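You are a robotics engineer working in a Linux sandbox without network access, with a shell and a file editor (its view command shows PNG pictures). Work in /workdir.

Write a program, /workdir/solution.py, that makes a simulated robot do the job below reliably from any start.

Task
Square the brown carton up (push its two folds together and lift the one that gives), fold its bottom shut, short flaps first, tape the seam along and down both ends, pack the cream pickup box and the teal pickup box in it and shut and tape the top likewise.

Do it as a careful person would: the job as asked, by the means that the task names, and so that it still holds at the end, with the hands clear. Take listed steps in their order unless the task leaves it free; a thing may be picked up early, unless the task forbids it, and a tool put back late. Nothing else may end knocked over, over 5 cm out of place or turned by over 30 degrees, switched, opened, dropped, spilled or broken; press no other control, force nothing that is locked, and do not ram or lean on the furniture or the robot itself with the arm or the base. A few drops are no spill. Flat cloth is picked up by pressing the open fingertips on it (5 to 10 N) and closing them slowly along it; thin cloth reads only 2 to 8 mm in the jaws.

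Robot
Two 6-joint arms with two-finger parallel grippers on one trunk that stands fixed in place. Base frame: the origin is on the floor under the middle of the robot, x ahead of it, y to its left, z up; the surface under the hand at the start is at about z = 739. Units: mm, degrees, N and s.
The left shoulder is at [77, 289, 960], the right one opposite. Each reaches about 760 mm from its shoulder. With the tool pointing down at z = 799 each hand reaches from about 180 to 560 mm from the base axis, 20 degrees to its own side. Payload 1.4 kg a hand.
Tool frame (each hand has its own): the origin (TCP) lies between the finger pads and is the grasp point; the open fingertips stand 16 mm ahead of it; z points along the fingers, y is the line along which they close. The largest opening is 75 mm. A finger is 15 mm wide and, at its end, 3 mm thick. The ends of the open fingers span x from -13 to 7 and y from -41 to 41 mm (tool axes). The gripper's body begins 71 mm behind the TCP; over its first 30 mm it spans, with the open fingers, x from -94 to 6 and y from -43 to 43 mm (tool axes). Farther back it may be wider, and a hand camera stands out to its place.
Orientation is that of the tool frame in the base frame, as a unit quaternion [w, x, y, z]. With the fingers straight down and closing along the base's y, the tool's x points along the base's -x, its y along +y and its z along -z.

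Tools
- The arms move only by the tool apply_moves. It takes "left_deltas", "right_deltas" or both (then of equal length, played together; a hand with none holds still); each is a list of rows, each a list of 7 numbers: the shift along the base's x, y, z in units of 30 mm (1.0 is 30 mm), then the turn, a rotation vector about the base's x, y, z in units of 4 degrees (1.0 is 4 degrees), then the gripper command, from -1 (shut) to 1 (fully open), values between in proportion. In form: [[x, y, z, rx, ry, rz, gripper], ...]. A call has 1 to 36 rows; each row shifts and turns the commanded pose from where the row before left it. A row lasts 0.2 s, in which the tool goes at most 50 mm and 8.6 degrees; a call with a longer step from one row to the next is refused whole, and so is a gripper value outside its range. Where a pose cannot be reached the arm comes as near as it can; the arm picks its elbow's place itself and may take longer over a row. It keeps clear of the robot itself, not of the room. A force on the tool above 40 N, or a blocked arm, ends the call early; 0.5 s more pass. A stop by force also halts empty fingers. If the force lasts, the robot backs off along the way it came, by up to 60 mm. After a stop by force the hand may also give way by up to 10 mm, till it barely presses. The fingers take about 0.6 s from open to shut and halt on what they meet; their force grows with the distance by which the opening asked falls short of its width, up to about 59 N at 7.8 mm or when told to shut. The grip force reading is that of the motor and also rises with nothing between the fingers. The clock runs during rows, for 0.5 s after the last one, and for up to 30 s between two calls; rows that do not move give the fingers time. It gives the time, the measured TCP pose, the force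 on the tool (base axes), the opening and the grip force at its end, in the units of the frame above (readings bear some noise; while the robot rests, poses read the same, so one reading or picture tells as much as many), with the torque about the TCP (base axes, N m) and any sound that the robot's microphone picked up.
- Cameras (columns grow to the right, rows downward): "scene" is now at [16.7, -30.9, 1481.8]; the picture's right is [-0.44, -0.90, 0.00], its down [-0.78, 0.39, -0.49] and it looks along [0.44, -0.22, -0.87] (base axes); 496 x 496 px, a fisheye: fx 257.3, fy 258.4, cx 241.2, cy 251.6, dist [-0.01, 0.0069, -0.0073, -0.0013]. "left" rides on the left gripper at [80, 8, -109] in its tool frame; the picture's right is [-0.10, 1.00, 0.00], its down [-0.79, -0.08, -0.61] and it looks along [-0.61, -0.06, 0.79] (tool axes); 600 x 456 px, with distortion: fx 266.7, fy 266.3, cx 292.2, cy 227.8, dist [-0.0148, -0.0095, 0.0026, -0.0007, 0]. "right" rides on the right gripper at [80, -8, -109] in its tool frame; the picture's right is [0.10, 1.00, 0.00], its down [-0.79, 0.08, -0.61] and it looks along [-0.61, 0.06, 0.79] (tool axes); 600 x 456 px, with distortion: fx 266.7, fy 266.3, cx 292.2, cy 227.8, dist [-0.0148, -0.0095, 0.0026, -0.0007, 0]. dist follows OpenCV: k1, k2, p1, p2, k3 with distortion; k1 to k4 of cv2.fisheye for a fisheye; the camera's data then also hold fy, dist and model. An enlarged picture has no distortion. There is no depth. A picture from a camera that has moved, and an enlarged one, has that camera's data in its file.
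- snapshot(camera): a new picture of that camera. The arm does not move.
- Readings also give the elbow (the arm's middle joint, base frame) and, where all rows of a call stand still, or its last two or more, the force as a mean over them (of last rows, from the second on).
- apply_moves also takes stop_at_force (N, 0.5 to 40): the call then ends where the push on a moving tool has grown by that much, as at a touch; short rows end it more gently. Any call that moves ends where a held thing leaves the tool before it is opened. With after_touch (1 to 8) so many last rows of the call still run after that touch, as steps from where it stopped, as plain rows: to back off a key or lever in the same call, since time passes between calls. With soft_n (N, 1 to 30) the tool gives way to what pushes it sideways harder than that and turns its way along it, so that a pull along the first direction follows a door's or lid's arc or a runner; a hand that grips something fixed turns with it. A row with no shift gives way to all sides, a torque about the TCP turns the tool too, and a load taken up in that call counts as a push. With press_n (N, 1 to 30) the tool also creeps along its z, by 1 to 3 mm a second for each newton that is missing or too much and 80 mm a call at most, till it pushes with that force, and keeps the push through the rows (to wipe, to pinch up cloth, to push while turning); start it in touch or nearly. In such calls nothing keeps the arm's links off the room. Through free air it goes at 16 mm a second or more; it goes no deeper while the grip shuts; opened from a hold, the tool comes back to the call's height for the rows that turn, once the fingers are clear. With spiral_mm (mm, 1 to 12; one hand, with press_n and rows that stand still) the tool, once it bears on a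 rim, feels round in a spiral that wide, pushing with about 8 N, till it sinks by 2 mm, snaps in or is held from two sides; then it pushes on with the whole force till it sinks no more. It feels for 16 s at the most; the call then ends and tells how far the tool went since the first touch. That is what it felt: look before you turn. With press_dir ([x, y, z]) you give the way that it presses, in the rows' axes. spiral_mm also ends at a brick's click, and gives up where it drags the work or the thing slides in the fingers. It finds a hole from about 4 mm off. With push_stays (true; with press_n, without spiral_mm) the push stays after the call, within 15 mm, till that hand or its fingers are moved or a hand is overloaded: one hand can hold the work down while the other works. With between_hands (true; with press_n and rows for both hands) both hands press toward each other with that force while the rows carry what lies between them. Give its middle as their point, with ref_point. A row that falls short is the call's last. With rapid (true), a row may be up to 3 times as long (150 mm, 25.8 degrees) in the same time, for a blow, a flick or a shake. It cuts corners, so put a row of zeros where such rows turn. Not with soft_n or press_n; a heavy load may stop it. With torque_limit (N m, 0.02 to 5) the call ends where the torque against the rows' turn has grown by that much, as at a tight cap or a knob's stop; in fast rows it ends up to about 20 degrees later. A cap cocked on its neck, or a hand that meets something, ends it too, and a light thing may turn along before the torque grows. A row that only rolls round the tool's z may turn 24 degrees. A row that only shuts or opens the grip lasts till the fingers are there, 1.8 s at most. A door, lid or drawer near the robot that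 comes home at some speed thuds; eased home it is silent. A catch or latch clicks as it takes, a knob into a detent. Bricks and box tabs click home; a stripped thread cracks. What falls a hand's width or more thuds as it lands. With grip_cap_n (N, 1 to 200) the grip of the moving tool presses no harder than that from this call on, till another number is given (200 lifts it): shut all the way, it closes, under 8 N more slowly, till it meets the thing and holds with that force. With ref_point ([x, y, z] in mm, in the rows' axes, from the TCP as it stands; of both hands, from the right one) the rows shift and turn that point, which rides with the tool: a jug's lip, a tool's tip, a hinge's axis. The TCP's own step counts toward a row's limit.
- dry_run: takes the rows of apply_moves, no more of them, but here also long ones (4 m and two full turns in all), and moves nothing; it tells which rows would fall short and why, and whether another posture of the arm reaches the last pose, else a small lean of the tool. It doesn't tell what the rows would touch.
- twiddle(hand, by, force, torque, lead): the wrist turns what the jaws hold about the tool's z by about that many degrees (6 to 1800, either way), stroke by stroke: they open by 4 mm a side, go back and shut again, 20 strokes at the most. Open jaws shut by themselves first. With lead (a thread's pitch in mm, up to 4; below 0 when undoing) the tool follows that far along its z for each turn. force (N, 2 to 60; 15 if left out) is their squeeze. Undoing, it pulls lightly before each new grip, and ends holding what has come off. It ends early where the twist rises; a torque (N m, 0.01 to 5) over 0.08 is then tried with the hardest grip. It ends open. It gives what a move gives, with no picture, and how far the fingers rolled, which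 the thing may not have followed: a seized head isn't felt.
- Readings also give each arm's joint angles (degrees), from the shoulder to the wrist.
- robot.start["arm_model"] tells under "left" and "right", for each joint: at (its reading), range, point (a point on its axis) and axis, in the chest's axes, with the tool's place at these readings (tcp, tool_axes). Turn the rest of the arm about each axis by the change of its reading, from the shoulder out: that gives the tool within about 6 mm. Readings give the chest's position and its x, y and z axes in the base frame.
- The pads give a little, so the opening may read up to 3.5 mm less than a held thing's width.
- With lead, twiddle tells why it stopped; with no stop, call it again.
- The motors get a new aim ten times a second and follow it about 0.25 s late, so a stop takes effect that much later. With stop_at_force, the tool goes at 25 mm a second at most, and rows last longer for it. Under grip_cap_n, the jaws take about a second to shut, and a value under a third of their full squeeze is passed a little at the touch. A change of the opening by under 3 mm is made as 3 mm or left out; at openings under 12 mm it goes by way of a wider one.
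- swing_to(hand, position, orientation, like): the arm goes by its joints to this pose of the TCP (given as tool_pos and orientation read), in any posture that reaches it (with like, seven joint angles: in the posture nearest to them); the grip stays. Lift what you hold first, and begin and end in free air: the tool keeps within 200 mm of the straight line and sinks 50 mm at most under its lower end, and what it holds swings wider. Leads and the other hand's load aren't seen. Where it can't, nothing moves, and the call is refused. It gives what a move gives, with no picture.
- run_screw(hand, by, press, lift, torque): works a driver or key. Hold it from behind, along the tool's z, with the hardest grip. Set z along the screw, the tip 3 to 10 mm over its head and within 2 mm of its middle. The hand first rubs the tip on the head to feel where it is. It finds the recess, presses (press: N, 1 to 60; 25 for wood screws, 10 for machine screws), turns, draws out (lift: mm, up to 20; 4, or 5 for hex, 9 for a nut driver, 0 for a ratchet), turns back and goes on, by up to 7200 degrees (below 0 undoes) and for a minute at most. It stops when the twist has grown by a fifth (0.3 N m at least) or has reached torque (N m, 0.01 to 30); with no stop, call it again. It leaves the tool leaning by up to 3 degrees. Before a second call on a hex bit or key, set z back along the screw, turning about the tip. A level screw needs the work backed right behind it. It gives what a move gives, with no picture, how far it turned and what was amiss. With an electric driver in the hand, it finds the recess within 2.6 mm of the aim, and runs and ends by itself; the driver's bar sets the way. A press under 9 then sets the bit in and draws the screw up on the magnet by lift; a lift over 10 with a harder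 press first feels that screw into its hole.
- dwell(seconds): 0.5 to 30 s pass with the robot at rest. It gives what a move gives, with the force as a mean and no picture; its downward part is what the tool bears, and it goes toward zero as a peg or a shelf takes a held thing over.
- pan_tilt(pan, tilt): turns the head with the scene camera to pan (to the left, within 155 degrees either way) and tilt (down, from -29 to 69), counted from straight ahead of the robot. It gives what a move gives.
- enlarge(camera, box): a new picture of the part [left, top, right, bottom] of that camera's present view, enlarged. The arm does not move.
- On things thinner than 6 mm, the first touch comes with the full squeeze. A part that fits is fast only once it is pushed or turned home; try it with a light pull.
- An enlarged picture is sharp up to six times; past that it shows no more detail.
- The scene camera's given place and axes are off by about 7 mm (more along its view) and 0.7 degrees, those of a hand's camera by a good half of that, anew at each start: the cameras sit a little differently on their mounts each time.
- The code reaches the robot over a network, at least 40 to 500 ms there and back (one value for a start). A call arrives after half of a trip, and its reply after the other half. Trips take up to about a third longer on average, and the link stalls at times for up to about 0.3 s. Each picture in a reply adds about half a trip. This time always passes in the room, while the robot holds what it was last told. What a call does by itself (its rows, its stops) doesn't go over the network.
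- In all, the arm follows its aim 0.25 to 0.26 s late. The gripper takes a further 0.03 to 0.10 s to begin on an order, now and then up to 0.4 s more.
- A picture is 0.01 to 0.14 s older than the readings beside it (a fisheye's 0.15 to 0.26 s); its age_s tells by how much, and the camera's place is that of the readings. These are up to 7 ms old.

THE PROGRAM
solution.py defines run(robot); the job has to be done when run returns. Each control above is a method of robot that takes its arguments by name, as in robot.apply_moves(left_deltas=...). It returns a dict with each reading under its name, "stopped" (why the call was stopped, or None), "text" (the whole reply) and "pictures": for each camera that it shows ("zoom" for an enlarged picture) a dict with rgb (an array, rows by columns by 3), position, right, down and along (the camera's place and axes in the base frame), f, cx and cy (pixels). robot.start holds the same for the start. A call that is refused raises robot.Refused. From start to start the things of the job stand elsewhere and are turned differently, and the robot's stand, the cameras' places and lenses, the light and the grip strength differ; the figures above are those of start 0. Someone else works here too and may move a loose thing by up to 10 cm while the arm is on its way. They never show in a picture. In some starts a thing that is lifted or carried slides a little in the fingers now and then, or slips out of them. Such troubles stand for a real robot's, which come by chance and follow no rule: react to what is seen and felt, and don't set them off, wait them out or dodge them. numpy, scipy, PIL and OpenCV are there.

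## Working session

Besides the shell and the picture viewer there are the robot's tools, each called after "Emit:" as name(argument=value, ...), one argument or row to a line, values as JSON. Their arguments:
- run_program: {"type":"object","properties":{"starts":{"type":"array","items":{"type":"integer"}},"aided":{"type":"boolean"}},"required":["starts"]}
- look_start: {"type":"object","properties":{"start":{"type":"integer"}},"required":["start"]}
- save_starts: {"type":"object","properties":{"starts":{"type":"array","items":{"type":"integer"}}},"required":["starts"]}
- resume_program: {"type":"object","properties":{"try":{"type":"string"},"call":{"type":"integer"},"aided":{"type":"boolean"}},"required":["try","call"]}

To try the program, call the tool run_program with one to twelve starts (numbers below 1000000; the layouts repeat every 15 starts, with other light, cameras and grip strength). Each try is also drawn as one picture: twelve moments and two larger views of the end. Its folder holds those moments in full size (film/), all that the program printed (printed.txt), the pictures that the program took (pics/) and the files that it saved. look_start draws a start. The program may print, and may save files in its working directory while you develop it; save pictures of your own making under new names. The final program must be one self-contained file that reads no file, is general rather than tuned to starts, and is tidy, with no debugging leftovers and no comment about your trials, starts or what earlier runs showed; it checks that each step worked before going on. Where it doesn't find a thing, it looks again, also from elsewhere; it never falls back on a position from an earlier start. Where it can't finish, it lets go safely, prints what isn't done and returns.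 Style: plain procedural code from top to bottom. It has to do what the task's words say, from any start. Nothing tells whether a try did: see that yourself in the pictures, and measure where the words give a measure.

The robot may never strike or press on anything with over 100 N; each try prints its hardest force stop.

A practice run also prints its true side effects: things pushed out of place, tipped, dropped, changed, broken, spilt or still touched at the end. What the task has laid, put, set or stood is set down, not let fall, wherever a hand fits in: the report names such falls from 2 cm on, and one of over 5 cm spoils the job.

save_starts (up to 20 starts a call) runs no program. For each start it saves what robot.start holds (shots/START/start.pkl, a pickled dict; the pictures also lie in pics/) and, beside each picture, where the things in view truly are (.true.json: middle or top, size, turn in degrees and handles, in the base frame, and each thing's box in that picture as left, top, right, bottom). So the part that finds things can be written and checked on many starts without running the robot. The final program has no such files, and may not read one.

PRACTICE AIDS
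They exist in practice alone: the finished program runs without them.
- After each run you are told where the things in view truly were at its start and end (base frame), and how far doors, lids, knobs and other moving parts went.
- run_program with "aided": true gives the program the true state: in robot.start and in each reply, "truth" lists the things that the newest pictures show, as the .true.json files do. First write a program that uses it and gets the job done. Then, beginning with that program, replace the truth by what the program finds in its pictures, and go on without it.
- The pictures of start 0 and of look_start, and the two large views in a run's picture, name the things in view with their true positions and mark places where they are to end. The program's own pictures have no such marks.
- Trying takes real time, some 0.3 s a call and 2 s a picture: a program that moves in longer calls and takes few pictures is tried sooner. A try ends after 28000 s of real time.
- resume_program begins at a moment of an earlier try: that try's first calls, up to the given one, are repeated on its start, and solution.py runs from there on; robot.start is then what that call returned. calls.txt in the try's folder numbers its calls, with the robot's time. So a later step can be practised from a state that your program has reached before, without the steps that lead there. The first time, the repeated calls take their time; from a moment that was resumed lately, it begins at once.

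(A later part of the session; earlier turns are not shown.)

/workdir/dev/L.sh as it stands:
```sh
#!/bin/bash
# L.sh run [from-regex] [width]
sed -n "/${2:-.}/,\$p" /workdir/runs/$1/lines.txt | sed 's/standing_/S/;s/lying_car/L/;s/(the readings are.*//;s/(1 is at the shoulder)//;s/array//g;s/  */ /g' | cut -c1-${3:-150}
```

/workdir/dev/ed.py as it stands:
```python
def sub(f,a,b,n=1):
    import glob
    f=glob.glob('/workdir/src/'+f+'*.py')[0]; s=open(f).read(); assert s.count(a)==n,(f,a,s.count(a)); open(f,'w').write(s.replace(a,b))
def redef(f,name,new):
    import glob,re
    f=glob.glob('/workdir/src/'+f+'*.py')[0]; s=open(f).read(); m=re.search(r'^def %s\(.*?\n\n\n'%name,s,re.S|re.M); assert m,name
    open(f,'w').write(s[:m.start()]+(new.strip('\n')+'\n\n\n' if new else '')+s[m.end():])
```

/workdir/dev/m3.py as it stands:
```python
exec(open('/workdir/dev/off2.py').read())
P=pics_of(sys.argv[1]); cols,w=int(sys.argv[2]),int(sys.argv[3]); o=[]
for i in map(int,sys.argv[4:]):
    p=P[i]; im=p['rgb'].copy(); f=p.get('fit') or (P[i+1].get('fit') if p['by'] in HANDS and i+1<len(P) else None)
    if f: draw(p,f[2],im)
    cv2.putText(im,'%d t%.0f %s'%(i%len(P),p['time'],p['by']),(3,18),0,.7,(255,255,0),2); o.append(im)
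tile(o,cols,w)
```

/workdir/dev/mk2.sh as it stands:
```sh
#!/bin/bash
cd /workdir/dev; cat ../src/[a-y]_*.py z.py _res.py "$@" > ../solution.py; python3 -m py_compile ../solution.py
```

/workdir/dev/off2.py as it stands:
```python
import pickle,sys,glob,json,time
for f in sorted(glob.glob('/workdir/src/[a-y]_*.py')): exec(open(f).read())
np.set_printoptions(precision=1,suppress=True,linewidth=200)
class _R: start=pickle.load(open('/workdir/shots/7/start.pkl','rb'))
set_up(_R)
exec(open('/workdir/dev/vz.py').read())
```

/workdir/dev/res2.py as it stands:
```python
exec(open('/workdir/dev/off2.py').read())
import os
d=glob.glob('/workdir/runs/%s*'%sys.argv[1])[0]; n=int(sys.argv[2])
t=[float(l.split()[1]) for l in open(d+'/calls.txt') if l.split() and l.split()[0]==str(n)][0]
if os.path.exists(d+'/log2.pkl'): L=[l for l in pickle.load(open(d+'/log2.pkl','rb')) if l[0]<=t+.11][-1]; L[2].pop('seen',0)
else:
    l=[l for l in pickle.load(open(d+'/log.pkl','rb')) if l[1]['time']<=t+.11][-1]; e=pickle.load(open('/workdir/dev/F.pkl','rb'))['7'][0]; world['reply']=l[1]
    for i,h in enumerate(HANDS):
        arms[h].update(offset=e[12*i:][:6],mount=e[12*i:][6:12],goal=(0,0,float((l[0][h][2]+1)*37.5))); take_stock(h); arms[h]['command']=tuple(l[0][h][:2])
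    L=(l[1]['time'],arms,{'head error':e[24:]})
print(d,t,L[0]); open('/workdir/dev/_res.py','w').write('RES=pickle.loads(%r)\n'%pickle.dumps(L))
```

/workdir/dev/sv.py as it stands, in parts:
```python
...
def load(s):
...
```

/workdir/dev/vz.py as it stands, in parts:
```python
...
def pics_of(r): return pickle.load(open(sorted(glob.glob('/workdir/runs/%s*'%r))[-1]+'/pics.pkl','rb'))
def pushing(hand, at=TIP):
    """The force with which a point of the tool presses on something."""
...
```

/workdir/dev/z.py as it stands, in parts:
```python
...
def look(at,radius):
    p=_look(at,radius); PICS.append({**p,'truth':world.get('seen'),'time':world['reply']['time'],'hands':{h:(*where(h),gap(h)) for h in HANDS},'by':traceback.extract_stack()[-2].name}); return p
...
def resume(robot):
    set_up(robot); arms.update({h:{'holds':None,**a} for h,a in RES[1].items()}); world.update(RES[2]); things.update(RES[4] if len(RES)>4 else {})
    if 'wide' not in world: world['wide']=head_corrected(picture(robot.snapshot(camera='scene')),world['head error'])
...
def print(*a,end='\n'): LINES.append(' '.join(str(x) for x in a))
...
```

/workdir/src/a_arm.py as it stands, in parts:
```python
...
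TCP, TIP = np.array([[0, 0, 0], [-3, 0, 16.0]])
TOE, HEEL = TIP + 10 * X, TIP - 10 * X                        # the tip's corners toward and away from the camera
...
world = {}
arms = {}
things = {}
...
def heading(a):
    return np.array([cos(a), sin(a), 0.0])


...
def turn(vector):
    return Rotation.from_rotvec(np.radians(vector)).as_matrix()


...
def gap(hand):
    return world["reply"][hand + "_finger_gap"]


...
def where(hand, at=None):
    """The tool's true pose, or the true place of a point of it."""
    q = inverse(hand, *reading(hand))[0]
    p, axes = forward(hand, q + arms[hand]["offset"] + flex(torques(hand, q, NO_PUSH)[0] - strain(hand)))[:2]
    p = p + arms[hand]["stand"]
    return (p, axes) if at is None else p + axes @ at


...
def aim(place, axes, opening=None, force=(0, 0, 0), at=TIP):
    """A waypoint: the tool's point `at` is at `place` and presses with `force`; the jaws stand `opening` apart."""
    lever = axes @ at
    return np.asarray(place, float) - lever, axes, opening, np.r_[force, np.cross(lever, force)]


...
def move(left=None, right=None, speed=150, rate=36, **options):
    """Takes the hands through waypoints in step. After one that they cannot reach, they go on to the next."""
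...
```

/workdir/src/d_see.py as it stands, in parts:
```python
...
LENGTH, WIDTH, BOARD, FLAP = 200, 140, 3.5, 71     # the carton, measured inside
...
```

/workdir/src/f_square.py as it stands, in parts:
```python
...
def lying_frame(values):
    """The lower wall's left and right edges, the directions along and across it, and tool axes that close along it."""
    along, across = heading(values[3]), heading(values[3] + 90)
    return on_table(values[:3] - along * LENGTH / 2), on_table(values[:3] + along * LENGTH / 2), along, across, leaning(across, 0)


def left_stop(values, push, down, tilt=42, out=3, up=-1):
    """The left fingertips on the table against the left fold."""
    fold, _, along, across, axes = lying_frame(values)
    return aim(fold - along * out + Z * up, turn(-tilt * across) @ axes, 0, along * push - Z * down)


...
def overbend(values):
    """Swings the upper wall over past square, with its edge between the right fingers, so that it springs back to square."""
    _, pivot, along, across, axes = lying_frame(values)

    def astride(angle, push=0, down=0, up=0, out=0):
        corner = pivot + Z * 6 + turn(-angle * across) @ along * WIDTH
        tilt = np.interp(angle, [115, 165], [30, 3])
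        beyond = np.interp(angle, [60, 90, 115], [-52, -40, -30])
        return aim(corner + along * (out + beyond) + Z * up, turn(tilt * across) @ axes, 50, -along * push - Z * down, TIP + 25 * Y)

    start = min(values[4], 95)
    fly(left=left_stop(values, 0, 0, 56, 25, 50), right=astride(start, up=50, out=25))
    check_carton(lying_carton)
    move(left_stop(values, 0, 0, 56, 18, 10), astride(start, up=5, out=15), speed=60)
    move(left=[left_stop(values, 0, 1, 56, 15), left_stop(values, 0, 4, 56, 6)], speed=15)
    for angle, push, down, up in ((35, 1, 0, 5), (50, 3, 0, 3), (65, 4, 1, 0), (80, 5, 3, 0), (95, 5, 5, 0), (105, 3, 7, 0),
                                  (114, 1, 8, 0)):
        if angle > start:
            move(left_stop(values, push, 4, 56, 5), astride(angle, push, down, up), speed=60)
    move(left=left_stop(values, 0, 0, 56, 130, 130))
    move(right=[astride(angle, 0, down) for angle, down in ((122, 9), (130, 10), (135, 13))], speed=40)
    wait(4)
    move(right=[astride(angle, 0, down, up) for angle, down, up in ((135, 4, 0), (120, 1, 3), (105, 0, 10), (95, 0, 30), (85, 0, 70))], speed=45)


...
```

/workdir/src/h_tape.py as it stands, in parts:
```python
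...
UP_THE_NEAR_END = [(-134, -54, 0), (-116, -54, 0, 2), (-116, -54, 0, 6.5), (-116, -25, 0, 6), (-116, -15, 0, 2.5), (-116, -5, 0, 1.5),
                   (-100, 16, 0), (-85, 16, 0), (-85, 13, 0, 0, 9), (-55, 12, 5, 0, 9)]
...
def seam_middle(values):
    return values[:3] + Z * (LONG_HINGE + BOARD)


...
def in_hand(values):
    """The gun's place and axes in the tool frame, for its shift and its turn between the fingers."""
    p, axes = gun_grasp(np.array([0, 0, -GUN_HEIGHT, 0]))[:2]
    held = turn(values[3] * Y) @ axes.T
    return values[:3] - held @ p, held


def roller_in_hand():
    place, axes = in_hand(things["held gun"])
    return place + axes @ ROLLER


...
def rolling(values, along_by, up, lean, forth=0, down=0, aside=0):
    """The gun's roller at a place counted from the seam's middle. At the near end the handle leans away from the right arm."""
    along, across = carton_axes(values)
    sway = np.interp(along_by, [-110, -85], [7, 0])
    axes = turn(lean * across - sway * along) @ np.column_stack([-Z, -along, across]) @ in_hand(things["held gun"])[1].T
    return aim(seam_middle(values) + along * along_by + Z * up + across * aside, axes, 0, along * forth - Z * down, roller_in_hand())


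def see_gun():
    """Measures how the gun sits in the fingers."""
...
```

```bash
cd /workdir/dev; awk '$2>197 && $2<217' ../runs/074_start5/calls.txt | cut -c1-60; cat > f13.py <<'E'
def tr():
    look(things['carton'][:3]+[0,-20,80],200); N=world['seen']; c=N.get('brown carton',{})
    print('t%.0f'%world['reply']['time'],{k[:9]:(np.array(v['centre'],int).tolist(),round(v.get('now',0))) for k,v in N.items() if 'wall' in k},[(k,round(v['now'])) for k,v in N.items() if 'flap' in k and abs(v['now'])>1.5],where('right',TIP).round(),pushing('right').round(),gap('right'))
def main(robot):
    resume(robot); values=things['carton']
    _, pivot, along, across, axes = lying_frame(values)
    def astride(angle, push=0, down=0, up=0, out=0):
        corner = pivot + Z * 6 + turn(-angle * across) @ along * WIDTH
        tilt = np.interp(angle, [115, 165], [30, 3])
        beyond = np.interp(angle, [60, 90, 115], [-52, -40, -30])
        return aim(corner + along * (out + beyond) + Z * up, turn(tilt * across) @ axes, 50, -along * push - Z * down, TIP + 25 * Y)
    tr()
    for angle, push, down, up in ((35, 1, 0, 5), (50, 3, 0, 3), (65, 4, 1, 0), (80, 5, 3, 0), (95, 5, 5, 0)):
        move(left_stop(values, push, 4, 56, 5), astride(angle, push, down, up), speed=60); tr()
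E
```

```text
116 198.5 s apply_moves
117 198.5 s enlarge
118 201.2 s apply_moves
119 203.2 s apply_moves
120 204.6 s apply_moves
121 205.8 s apply_moves
122 207.5 s apply_moves
123 209.2 s apply_moves
124 210.9 s apply_moves
125 211.8 s apply_moves
126 213.4 s apply_moves
127 215.6 s apply_moves
```

```bash
cd /workdir/dev; python3 res2.py 074_start5 119; ./mk2.sh f13.py
```

```text
/workdir/runs/074_start5 203.2 203.2
```

Emit:
resume_program(
  try="074_start5",
  call=119,
  aided=true,
)

```text
start 5: the program ran to its end; ended at 210 s after 11 calls; force stops 0; side effects: carton is still touched; carton right is still touched; carton back is still touched; carton left is still touched; picture: runs/075_start5/film.png
truly, at the start (base frame, mm): brown carton middle [472.0, 170.0, 743.0], turned -86.0 degrees; cream pickup box middle [444.0, -193.0, 758.0], turned -173.0 degrees; brown carton inside top [432.0, 168.0, 815.0], turned -86.0 degrees; teal pickup box middle [463.0, -338.0, 758.0], turned 180.0 degrees; yellow jack plug middle [562.0, -535.0, 783.0], turned -95.0 degrees; red jack plug middle [557.0, -595.0, 783.0], turned -95.0 degrees; green jack plug middle [567.0, -476.0, 783.0], turned -95.0 degrees; red tape gun middle [544.0, 435.0, 770.0], turned -6.0 degrees; brown carton left bottom flap middle [393.0, 195.0, 749.0], turned to 0.0 degrees (shut 90.0, open 0.0); brown carton front bottom flap middle [391.0, 165.0, 743.0], turned to 0.0 degrees (shut 90.0, open 0.0); brown carton left wall middle [470.0, 200.0, 749.0], turned to 2.0 degrees (shut 90.0, open 0.0); brown carton left top flap middle [547.0, 205.0, 749.0], turned to 0.0 degrees (shut 90.0, open 0.0)
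truly, at the end (base frame, mm): brown carton middle [441.0, 75.0, 754.0], turned -90.0 degrees; cream pickup box middle [505.0, -253.0, 758.0], turned -173.0 degrees; brown carton inside top [402.0, 83.0, 826.0], turned -90.0 degrees; teal pickup box middle [463.0, -338.0, 758.0], turned 180.0 degrees; brown carton right wall middle [442.0, -47.0, 833.0], turned to 66.4 degrees (shut 90.0, open 0.0); brown carton left wall middle [441.0, 156.0, 813.0], turned to 66.5 degrees (shut 90.0, open 0.0); brown carton back wall middle [442.0, 34.0, 892.0], turned to 113.6 degrees (shut 90.0, open 0.0); brown carton left bottom flap middle [364.0, 156.0, 813.0], turned to 0.0 degrees (shut 90.0, open 0.0); brown carton right bottom flap middle [364.0, -47.0, 834.0], turned to -0.0 degrees (shut 90.0, open 0.0); brown carton back bottom flap middle [361.0, 34.0, 892.0], turned to 0.0 degrees (shut 90.0, open 0.0); brown carton right top flap middle [519.0, -46.0, 833.0], turned to -0.0 degrees (shut 90.0, open 0.0); brown carton left top flap middle [518.0, 156.0, 812.0], turned to 0.0 degrees (shut 90.0, open 0.0); brown carton back top flap middle [523.0, 34.0, 891.0], turned to 0.0 degrees (shut 90.0, open 0.0); brown carton front bottom flap middle [360.0, 75.0, 755.0], turned to 0.0 degrees (shut 90.0, open 0.0); brown carton front top flap middle [522.0, 76.0, 754.0], turned to 0.0 degrees (shut 90.0, open 0.0); red tape gun middle [582.0, 394.0, 770.0], turned -51.0 degrees
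truly, parts that move: brown carton left bottom flap turns from 90 (shut) to 0 (open) degrees: 0 at the start, 0 to 0 on the way, 0 at the end; brown carton front bottom flap turns from 90 (shut) to 0 (open) degrees: 0 at the start, 0 to 0 on the way, 0 at the end; brown carton left wall turns from 90 (shut) to 0 (open) degrees: 2 at the start, 2 to 66.5 on the way, 66.5 at the end; brown carton left top flap turns from 90 (shut) to 0 (open) degrees: 0 at the start, 0 to 0 on the way, 0 at the end; brown carton front top flap turns from 90 (shut) to 0 (open) degrees: 0 at the start, 0 to 0 on the way, 0 at the end; brown carton back bottom flap turns from 90 (shut) to 0 (open) degrees: 0 at the start, 0 to 0 on the way, 0 at the end; brown carton back wall turns from 90 (shut) to 0 (open) degrees: 178 at the start, 113.6 to 178 on the way, 113.6 at the end; brown carton right bottom flap turns from 90 (shut) to 0 (open) degrees: -0 at the start, -0 to -0 on the way, -0 at the end
[]
```

```bash
cd /workdir/dev; ./L.sh 075_start5 . 260; python3 m3.py 075 3 400 0 1 2 3 4 5
```

```text
t203 {'right wal': ([429, -108, 766], 19), 'back wall': ([428, -73, 792], 161), 'left wall': ([427, 94, 769], 19)} [] [ 423. -158. 785.] [-0. 0. -1.] 50.2
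t205 {'right wal': ([431, -86, 778], 29), 'left wall': ([429, 116, 781], 29), 'back wall': ([431, -46, 815], 151)} [] [ 424. -127. 816.] [-0. 2. -1.] 50.4
t206 {'right wal': ([432, -76, 808], 39), 'left wall': ([429, 126, 794], 39), 'back wall': ([431, -26, 851], 141)} [] [424. -96. 841.] [-0. 2. 1.] 50.4
t207 {'right wal': ([432, -64, 821], 52), 'left wall': ([428, 138, 805], 52), 'back wall': ([431, -1, 873], 128)} [] [423. -68. 861.] [-0. 3. -2.] 50.8
t209 {'right wal': ([436, -56, 829], 58), 'left wall': ([435, 147, 809], 58), 'back wall': ([436, 16, 884], 122)} [] [426. -53. 871.] [-1. 8. -6.] 52.7
t210 {'right wal': ([442, -47, 833], 66), 'left wall': ([441, 156, 813], 66), 'back wall': ([442, 34, 892], 114)} [] [432. -36. 879.] [ -1. 12. -12.] 56.5
```

View /workdir/m.png

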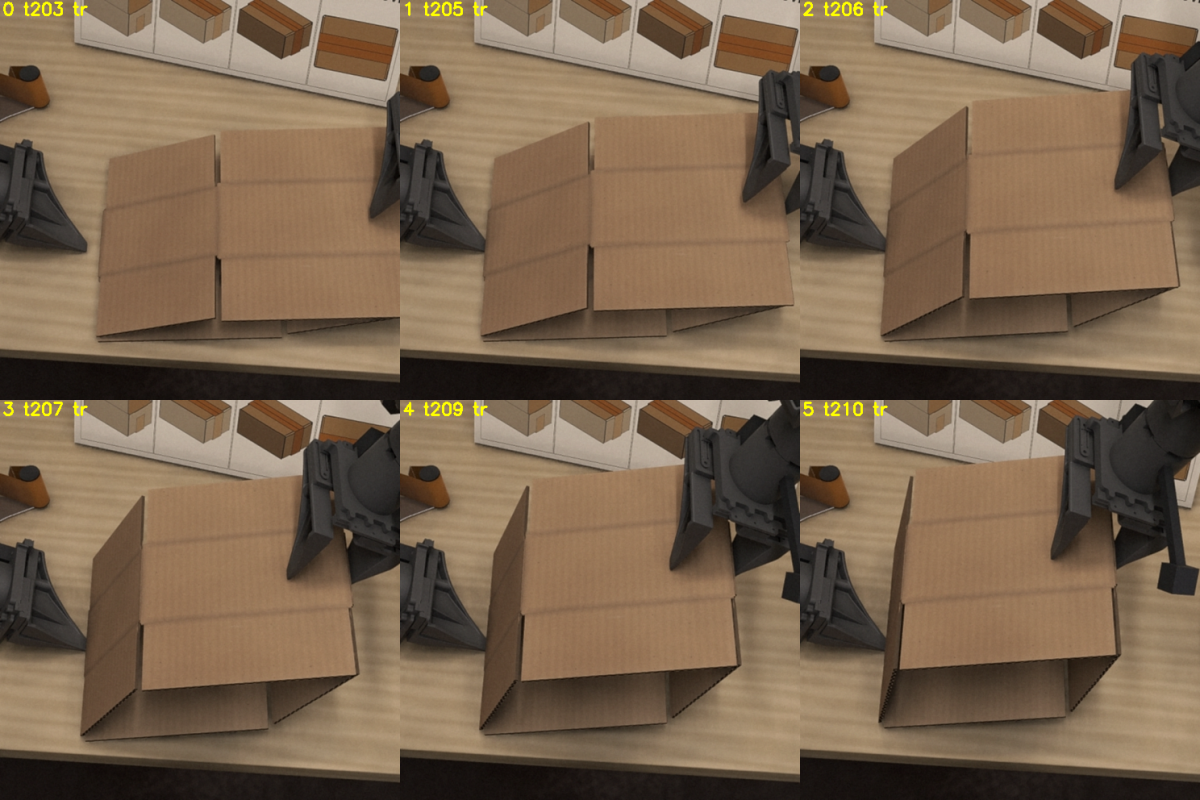

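```bash
cd /workdir/dev; python3 - <<'E'
from ed import *
sub('f','''        tilt = np.interp(angle, [115, 165], [30, 3])
        beyond = np.interp(angle, [60, 90, 115], [-52, -40, -30])
        return aim(corner + along * (out + beyond) + Z * up, turn(tilt * across) @ axes, 50, -along * push - Z * down, TIP + 25 * Y)
''','''        opening, tilt = (np.interp(angle, [55, 90, 135], ends) for ends in ([44, 62, 75], [30, 27, 16]))
        return aim(corner + along * (out - 47) + Z * up, turn(tilt * across) @ axes, opening, -along * push - Z * down, TIP + Y * opening / 2)
''')
sub('f','((122, 9), (130, 10), (135, 13))], speed=40)','((122, 9), (130, 10), (135, 13))], speed=15)')
E
python3 lg2.py 074_start9 196 213 | cut -c1-140; cat > tp2.py <<'E'
exec(open('/workdir/dev/off2.py').read())
d=sorted(glob.glob('/workdir/runs/%s*'%sys.argv[1]))[-1]; t0,t1=map(float,sys.argv[2:4]); last=0
for t,a,w,r,th in pickle.load(open(d+'/log2.pkl','rb')):
    if t0<=t<=t1 and t!=last and 'held gun' in th:
        arms.update(a); world.update(w); world['reply']=r; things.update(th); v=th['carton']; A=turn(v[3]*Z); m=seam_middle(v); last=t
        print(t,'roller',((where('left',roller_in_hand())-m)@A).round(),'F',(pushing('left',roller_in_hand())@A).round(),'holder',((where('right',HEEL)-m)@A).round(),(pushing('right')@A).round(),r.get('heard') or '')
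E
./L.sh 074_start9 hold_shut | grep -E '^t[0-9]+ #.* S |^gun' | head -22 | cut -c1-105
```

```text
197.4 l [413. 169. 749.] err [-2.  0.  1.] F [ 0. -0. -0.] 0.0 r [ 418. -204.  770.] err [ 0. -3. 24.] F [  2.   2. -12.] 0.0
198.4 l [413. 169. 745.] err [-2. -0.  1.] F [ 0. -0.  0.] 0.0 r [ 418. -204.  769.] err [ 0. -3. 27.] F [  2.   2. -13.] 0.0
199.5 l [413. 169. 742.] err [-2.  0.  2.] F [ 0. -0. -0.] 0.0 r [ 418. -204.  769.] err [ 0. -3. 30.] F [  2.   2. -15.] 0.0
200.5 l [411. 169. 737.] err [-4. -0. -0.] F [ 0. -0.  0.] 0.0 r [ 419. -204.  762.] err [ 1. -3. 30.] F [  2.   2. -15.] 0.0
201.5 l [411. 169. 736.] err [-4.  0.  2.] F [ 1. -0. -0.] 0.0 r [ 419. -204.  762.] err [ 1. -3. 30.] F [  2.   2. -15.] 0.0
202.6 l [411. 169. 736.] err [-4. -0.  5.] F [ 1. -1. -1.] 0.0 r [ 419. -204.  762.] err [ 1. -3. 30.] F [  2.   2. -15.] 0.0
203.6 l [411. 169. 736.] err [-4.  1.  8.] F [ 1. -1. -2.] 0.0 r [ 419. -204.  763.] err [ 1. -2. 30.] F [  2.   2. -15.] 0.0
204.6 l [411. 169. 738.] err [-4.  1.  4.] F [ 1. -1. -2.] 0.0 r [ 420. -204.  764.] err [ 2. -3. 25.] F [  2.   2. -13.] 0.0
205.8 l [415. 163. 738.] err [-1.  6.  4.] F [ 0. -7. -8.] 0.0 r [ 421. -168.  750.] err [ 3. 20. 10.] F [ 1.  1. -4.] 0.0
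207.6 l [397. 105. 749.] err [-17. -50.  13.] F [-0. -2. -0.] 0.0 r [427. -81. 772.] err [  9. 102.  31.] F [ 0.  1. -1.] 0.0
209.5 l [397. 105. 749.] err [-17. -50.  13.] F [-0. -2. -0.] 0.0 r [424. -81. 798.] err [  6. 102.  27.] F [ 0.  1. -1.] 0.0
t494 #59 S 379 64 853 31 92 94 93 44 53 3 0 0 1 0.45 bbf=53 fbf=44 lbf=96 lw=91 rbf=95
t500 #60 S 378 62 853 31 91 91 91 88 93 3 1 -2 2 0.45 bbf=84 btf=6 fbf=91 lbf=96 lw=90 rbf=95
t500 #61 S 379 63 853 31 90 91 91 88 93 3 0 -2 1 0.46 bbf=84 btf=6 fbf=91 lbf=96 lw=90 rbf=95
gun [ 2.4 1.7 -2.5 -3. ]
gun [ 3.8 -0.3 0.3 -0.9]
gun [ 3.3 -0.1 3.3 1.7]
t584 #69 S 394 7 853 14 87 93 92 92 94 3 1 1 1 0.41 bbf=53 fbf=53 lbf=96 lw=87 rbf=95
t584 #70 S 394 7 853 14 87 93 93 53 54 2 1 2 1 0.48 bbf=53 fbf=53 lbf=96 lw=87 rbf=95
t584 #71 S 394 7 853 13 87 92 94 94 91 3 1 3 1 0.38 bbf=53 fbf=53 lbf=96 lw=87 rbf=95
t584 #72 S 395 7 853 14 87 93 94 95 92 3 1 3 1 0.40 bbf=53 fbf=53 lbf=96 lw=87 rbf=95
t596 #76 S 394 7 853 14 88 93 94 95 92 3 0 3 1 0.40 bbf=53 fbf=53 lbf=96 lw=87 rbf=95
t609 #77 S 374 65 853 33 93 92 95 95 93 3 0 2 -0 0.36 bbf=53 fbf=53 lbf=96 lw=92 rbf=95
t615 #78 S 373 65 853 34 93 92 95 96 93 3 0 2 -0 0.35 bbf=53 fbf=53 lbf=96 lw=92 rbf=95
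t621 #79 S 379 54 853 34 91 96 86 88 81 2 -0 -0 0 0.43 bbf=82 btf=8 fbf=91 lbf=96 lw=90 rbf=95
t621 #80 S 379 53 853 34 91 96 87 88 82 2 0 -1 0 0.44 bbf=82 btf=8 fbf=91 lbf=96 lw=90 rbf=95
gun [ 2.4 2.1 -1.8 -1. ]
gun [ 3.2 -0.1 -0.3 -0.7]
gun [ 1.5 -0.2 1.7 0.5]
t706 #88 S 395 -4 853 10 87 98 85 96 73 3 0 0 0 0.40 bbf=53 fbf=53 lbf=96 rbf=95
t706 #89 S 395 -4 853 10 88 98 84 54 53 2 0 0 0 0.45 bbf=53 fbf=53 lbf=96 rbf=95
t706 #90 S 395 -4 853 10 88 92 92 91 91 2 0 0 0 0.37 bbf=53 fbf=53 lbf=96 rbf=95
t706 #91 S 395 -4 853 11 88 92 92 92 91 2 0 2 1 0.38 bbf=53 fbf=53 lbf=96 rbf=95
```

```bash
cd /workdir/dev; ./L.sh 074_start9 | grep -E 'pickup' | head -12 | cut -c1-60; python3 tp2.py 074_start9 525 575; python3 - <<'E'
exec(open('/workdir/dev/off2.py').read())
P=pics_of('074_start9'); print([(i,p['by'],p['time']) for i,p in enumerate(P) if p['by']=='see_gun'][:8])
E
python3 m3.py 074_start9 3 400 24 63 65
```

```text
t111 #12 pickup_bo 396 -232 737 25 92 50 34 0.62 
t118 #14 pickup_bo 397 -233 737 25 92 50 34 0.59 
t132 #15 pickup_bo 427 -293 738 25 92 50 34 0.57 
t135 #16 pickup_bo 543 -163 735 -46 91 49 32 0.83 
t142 #18 pickup_bo 548 -162 738 -46 91 49 32 0.83 
t157 #19 pickup_bo 567 -244 741 -46 91 49 32 0.83 
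t221 #30 pickup_bo 409 -259 738 5 92 50 34 0.56 
t236 #32 pickup_bo 411 -260 738 5 92 50 34 0.62 
t251 #33 pickup_bo 411 -337 739 5 92 50 34 0.62 
t253 #34 pickup_bo 563 -259 741 -47 91 49 32 0.80 
t260 #36 pickup_bo 573 -259 740 -47 91 49 32 0.78 
t274 #37 pickup_bo 563 -293 740 -46 91 49 32 0.83 
533.9 roller [-115.   73.  -56.] F [3. 4. 6.] holder [ 7. 30. -5.] [  0.  -2. -14.] 
537.7 roller [-95.  72. -56.] F [2. 2. 3.] holder [  -2. -114.   32.] [-0. -1. -0.] 
544.9 roller [68.  2.  5.] F [ 0. -0.  1.] holder [  -2. -114.   32.] [-0. -1. -0.] 
551.3 roller [65.  7.  6.] F [ 0. -0.  1.] holder [-44.  21.  -5.] [  0.  -1. -13.] 
558.6 roller [ 67.  11. -55.] F [ 2. -3.  3.] holder [-44.  21.  -5.] [  0.  -1. -13.] 
563.8 roller [153.   3.  48.] F [-0.  0. -0.] holder [-44.  21.  -5.] [  0.  -1. -13.] 
566.4 roller [153.   5.  49.] F [ 0. -1.  1.] holder [-45.  26.  59.] [-1. -1.  1.] 
570.0 roller [153.   5.  49.] F [ 0. -1.  1.] holder [-219. -374.  116.] [ 1. -1. -2.] 
574.7 roller [264. 401.  28.] F [-3. -2.  0.] holder [-220. -375.  116.] [ 1. -1. -1.] 
[(64, 'see_gun', 522.7), (66, 'see_gun', 544.9), (68, 'see_gun', 574.7), (83, 'see_gun', 645.1), (85, 'see_gun', 667.2), (87, 'see_gun', 696.7), (102, 'see_gun', 766.7), (104, 'see_gun', 788.8)]
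```

View /workdir/m.png

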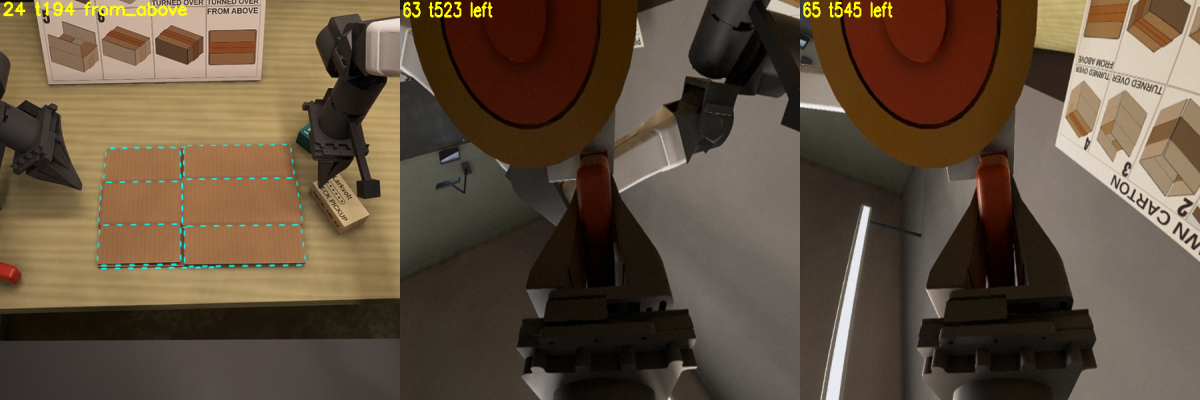

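```bash
cd /workdir/dev; sed -i "s/r.get('heard') or '')/r.get('heard') or '',inverse('left',*reading('left'))[0].round(),inverse('left',*a['left']['command'])[0].round())/" tp2.py; python3 tp2.py 074_start9 515 535;  python3 tp2.py 074_start9 640 658;  python3 tp2.py 074_start9 764 780;  python3 tp2.py 074_start7 755 772;  python3 tp2.py 074_start8 1000 1016; awk '$2>520 && $2<536' ../runs/074_start9/calls.txt | cut -c1-60; ./L.sh 074_start7 't723' | grep -E '^t[0-9]+ #.* S |^gun' | head -9 | cut -c1-105
```

```text
516.1 roller [264. 394.  35.] F [ 0. -0. -1.] holder [ 8. 30. -4.] [  0.  -2. -14.]  [ -3.  -9. 129.  53.  16. 108.] [ -3. -11. 128.  53.  20. 108.]
519.9 roller [ 26. 198.  18.] F [-0.  0. -1.] holder [ 8. 30. -4.] [  0.  -2. -14.]  [ 24. -16. 109.  73. -76.  65.] [ 24. -17. 109.  72. -80.  62.]
522.7 roller [-137.   19.   17.] F [1. 4. 3.] holder [ 8. 30. -4.] [  0.  -2. -14.]  [-62. -40. 139.  -4.   3.  -1.] [-63. -40. 138. -11.   5.   1.]
533.9 roller [-115.   73.  -56.] F [3. 4. 6.] holder [ 7. 30. -5.] [  0.  -2. -14.]  [-39. -18. 126.  14. -23.  -1.] [-38. -19. 122.  12. -21.   1.]
642.5 roller [ 23. 192.  18.] F [-0. -3. -7.] holder [ 6. 43. -5.] [  0.  -3. -14.]  [ 21. -25. 117.  54. -75.  44.] [ 22. -26. 116.  55. -78.  44.]
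645.1 roller [-137.   19.   17.] F [0. 2. 1.] holder [ 6. 43. -5.] [  0.  -3. -14.]  [-67. -36. 138.  -7.  11.  -1.] [-67. -36. 136. -14.  11.  -0.]
656.3 roller [-114.   79.  -55.] F [3. 2. 2.] holder [ 6. 43. -5.] [  0.  -3. -14.]  [-42. -17. 126.  11. -18.  -4.] [-41. -18. 124.   7. -16.  -1.]
764.1 roller [ 20. 195.  21.] F [ 0. -2. -4.] holder [10. 45. -3.] [  1.  -2. -13.]  [ 21. -28. 119.  52. -73.  40.] [ 21. -29. 119.  51. -77.  39.]
766.7 roller [-136.   16.   15.] F [0. 6. 5.] holder [10. 45. -3.] [  1.  -2. -13.]  [-67. -34. 137.  -9.  13.  -2.] [-68. -35. 135. -14.  14.  -1.]
777.9 roller [-66.  -6.   9.] F [ 1.  2. -7.] holder [10. 44. -3.] [  1.  -2. -13.] rip [-42. -19. 123.   0. -15.  -2.] [-42. -18. 123.   7. -14.  -2.]
759.6 roller [ 17. 200.  12.] F [-0. -2. -4.] holder [ 9. 27. -5.] [ -1.  -2. -14.]  [ 27.  -7. 118.  81. -74.  90.] [ 26.  -7. 118.  81. -78.  87.]
762.3 roller [-132.   18.   25.] F [ 0. -1. -2.] holder [ 9. 27. -5.] [ -1.  -2. -14.]  [-64. -49. 156. -16.   3.  -1.] [-65. -48. 155. -23.   4.  -1.]
1003.8 roller [ 20. 195.  12.] F [-1. -3. -6.] holder [10. 29. -1.] [ -0.  -2. -14.]  [ 23. -11. 122.  56. -77.  65.] [ 24. -11. 120.  62. -81.  69.]
1006.5 roller [-131.   13.   26.] F [-0.  3.  1.] holder [10. 29. -1.] [ -0.  -2. -15.]  [-58. -40. 154. -21.  -3.   2.] [-58. -41. 153. -27.  -3.   2.]
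275 522.7 s apply_moves
276 522.8 s snapshot
277 523.0 s enlarge
278 532.7 s apply_moves
279 533.9 s apply_moves
t723 #90 S 371 70 779 28 90 90 91 50 51 93 90 93 88 0.39 bbf=90 btf=50 ftf=53 lbf=90 ltf=87 lw=90 rtf=94
t723 #91 S 371 70 779 28 89 89 91 50 52 92 89 93 88 0.41 bbf=90 btf=50 ftf=53 lbf=90 ltf=87 lw=90 rtf=94
t731 #94 S 371 70 779 28 90 89 91 50 51 92 90 93 88 0.39 bbf=90 btf=50 fbf=90 ftf=53 lbf=90 ltf=87 lw=90 
t738 #95 S 370 70 779 28 90 88 89 87 93 93 90 92 88 0.44 bbf=90 btf=90 fbf=90 ftf=84 lbf=90 ltf=90 lw=90 
t738 #96 S 370 70 779 27 89 88 89 87 93 93 90 93 88 0.41 bbf=90 btf=90 fbf=90 ftf=84 lbf=90 ltf=90 lw=90 
gun [2.3 2.7 1.8 3.5]
gun [ 0.5 0.8 0.1 -0.6]
gun [ 1.6 3.5 -0.3 -0.4]
t823 #104 S 371 70 779 28 89 89 87 83 86 92 90 92 87 0.32 bbf=90 btf=90 fbf=90 ftf=90 lbf=90 ltf=92 lw=90
```

```bash
cd /workdir/dev; awk '$2>761 && $2<775' ../runs/074_start7/calls.txt | cut -c1-60; cat gt.py | head -30; cat > f14.py <<'E'
def st(tag):
    v=things['carton']; A=turn(v[3]*Z); m=seam_middle(v); G=where('left')[1]@in_hand(things['held gun'])[1]
    print(tag,'roller',((where('left',roller_in_hand())-m)@A).round(),'F',(pushing('left',roller_in_hand())@A).round(1),'axis',np.degrees(G[:,2]@A)[[0,2]].round(),'holder',((where('right',HEEL)-m)@A).round())
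def main(robot):
    resume(robot); values=things['carton']; see_gun()
    for s in UP_THE_NEAR_END:
        move(left=rolling(values,*s),speed=40); st(s)
        if s[1] in (-54,-25) and len(s)>3 and s[3]>5: look(seam_middle(values)-heading(values[3])*100,120); print({k:v for k,v in world['seen'].get('red tape gun',{}).items() if k in('centre','yaw','tilt')})
E
```

```text
374 762.3 s apply_moves
375 762.4 s snapshot
376 762.4 s enlarge
377 772.0 s apply_moves
378 773.1 s apply_moves
exec(open('/workdir/dev/off2.py').read())
d=sorted(glob.glob('/workdir/runs/%s*'%sys.argv[1]))[-1]; P=pickle.load(open(d+'/pics.pkl','rb'))
for i in map(int,sys.argv[2:]):
    T=P[i]['truth']; g=T['red tape gun']; C=T['brown carton']; s=heading(C['yaw']+180); v=np.cross(Z,s); c=np.array(C['centre'])-v*71.7+Z*49+s*1.6
    R=P[i]['hands']['left'][1]@frame(np.array([sin(15),0,-cos(15)]),X).T; H=np.array(g['handles'][0]); a=R@[93.2,17.4,0]; b=g['centre']-H
    R=turn(np.degrees(np.cross(unit(a),unit(b))))@R; B=np.array([s,v,Z])
    print(i,'roller',B@(H+R@[233,-33,0]-c),'blade',B@(H+R@[222,-7.5,0]-c),'axis',B@R[:,2]*57)
```

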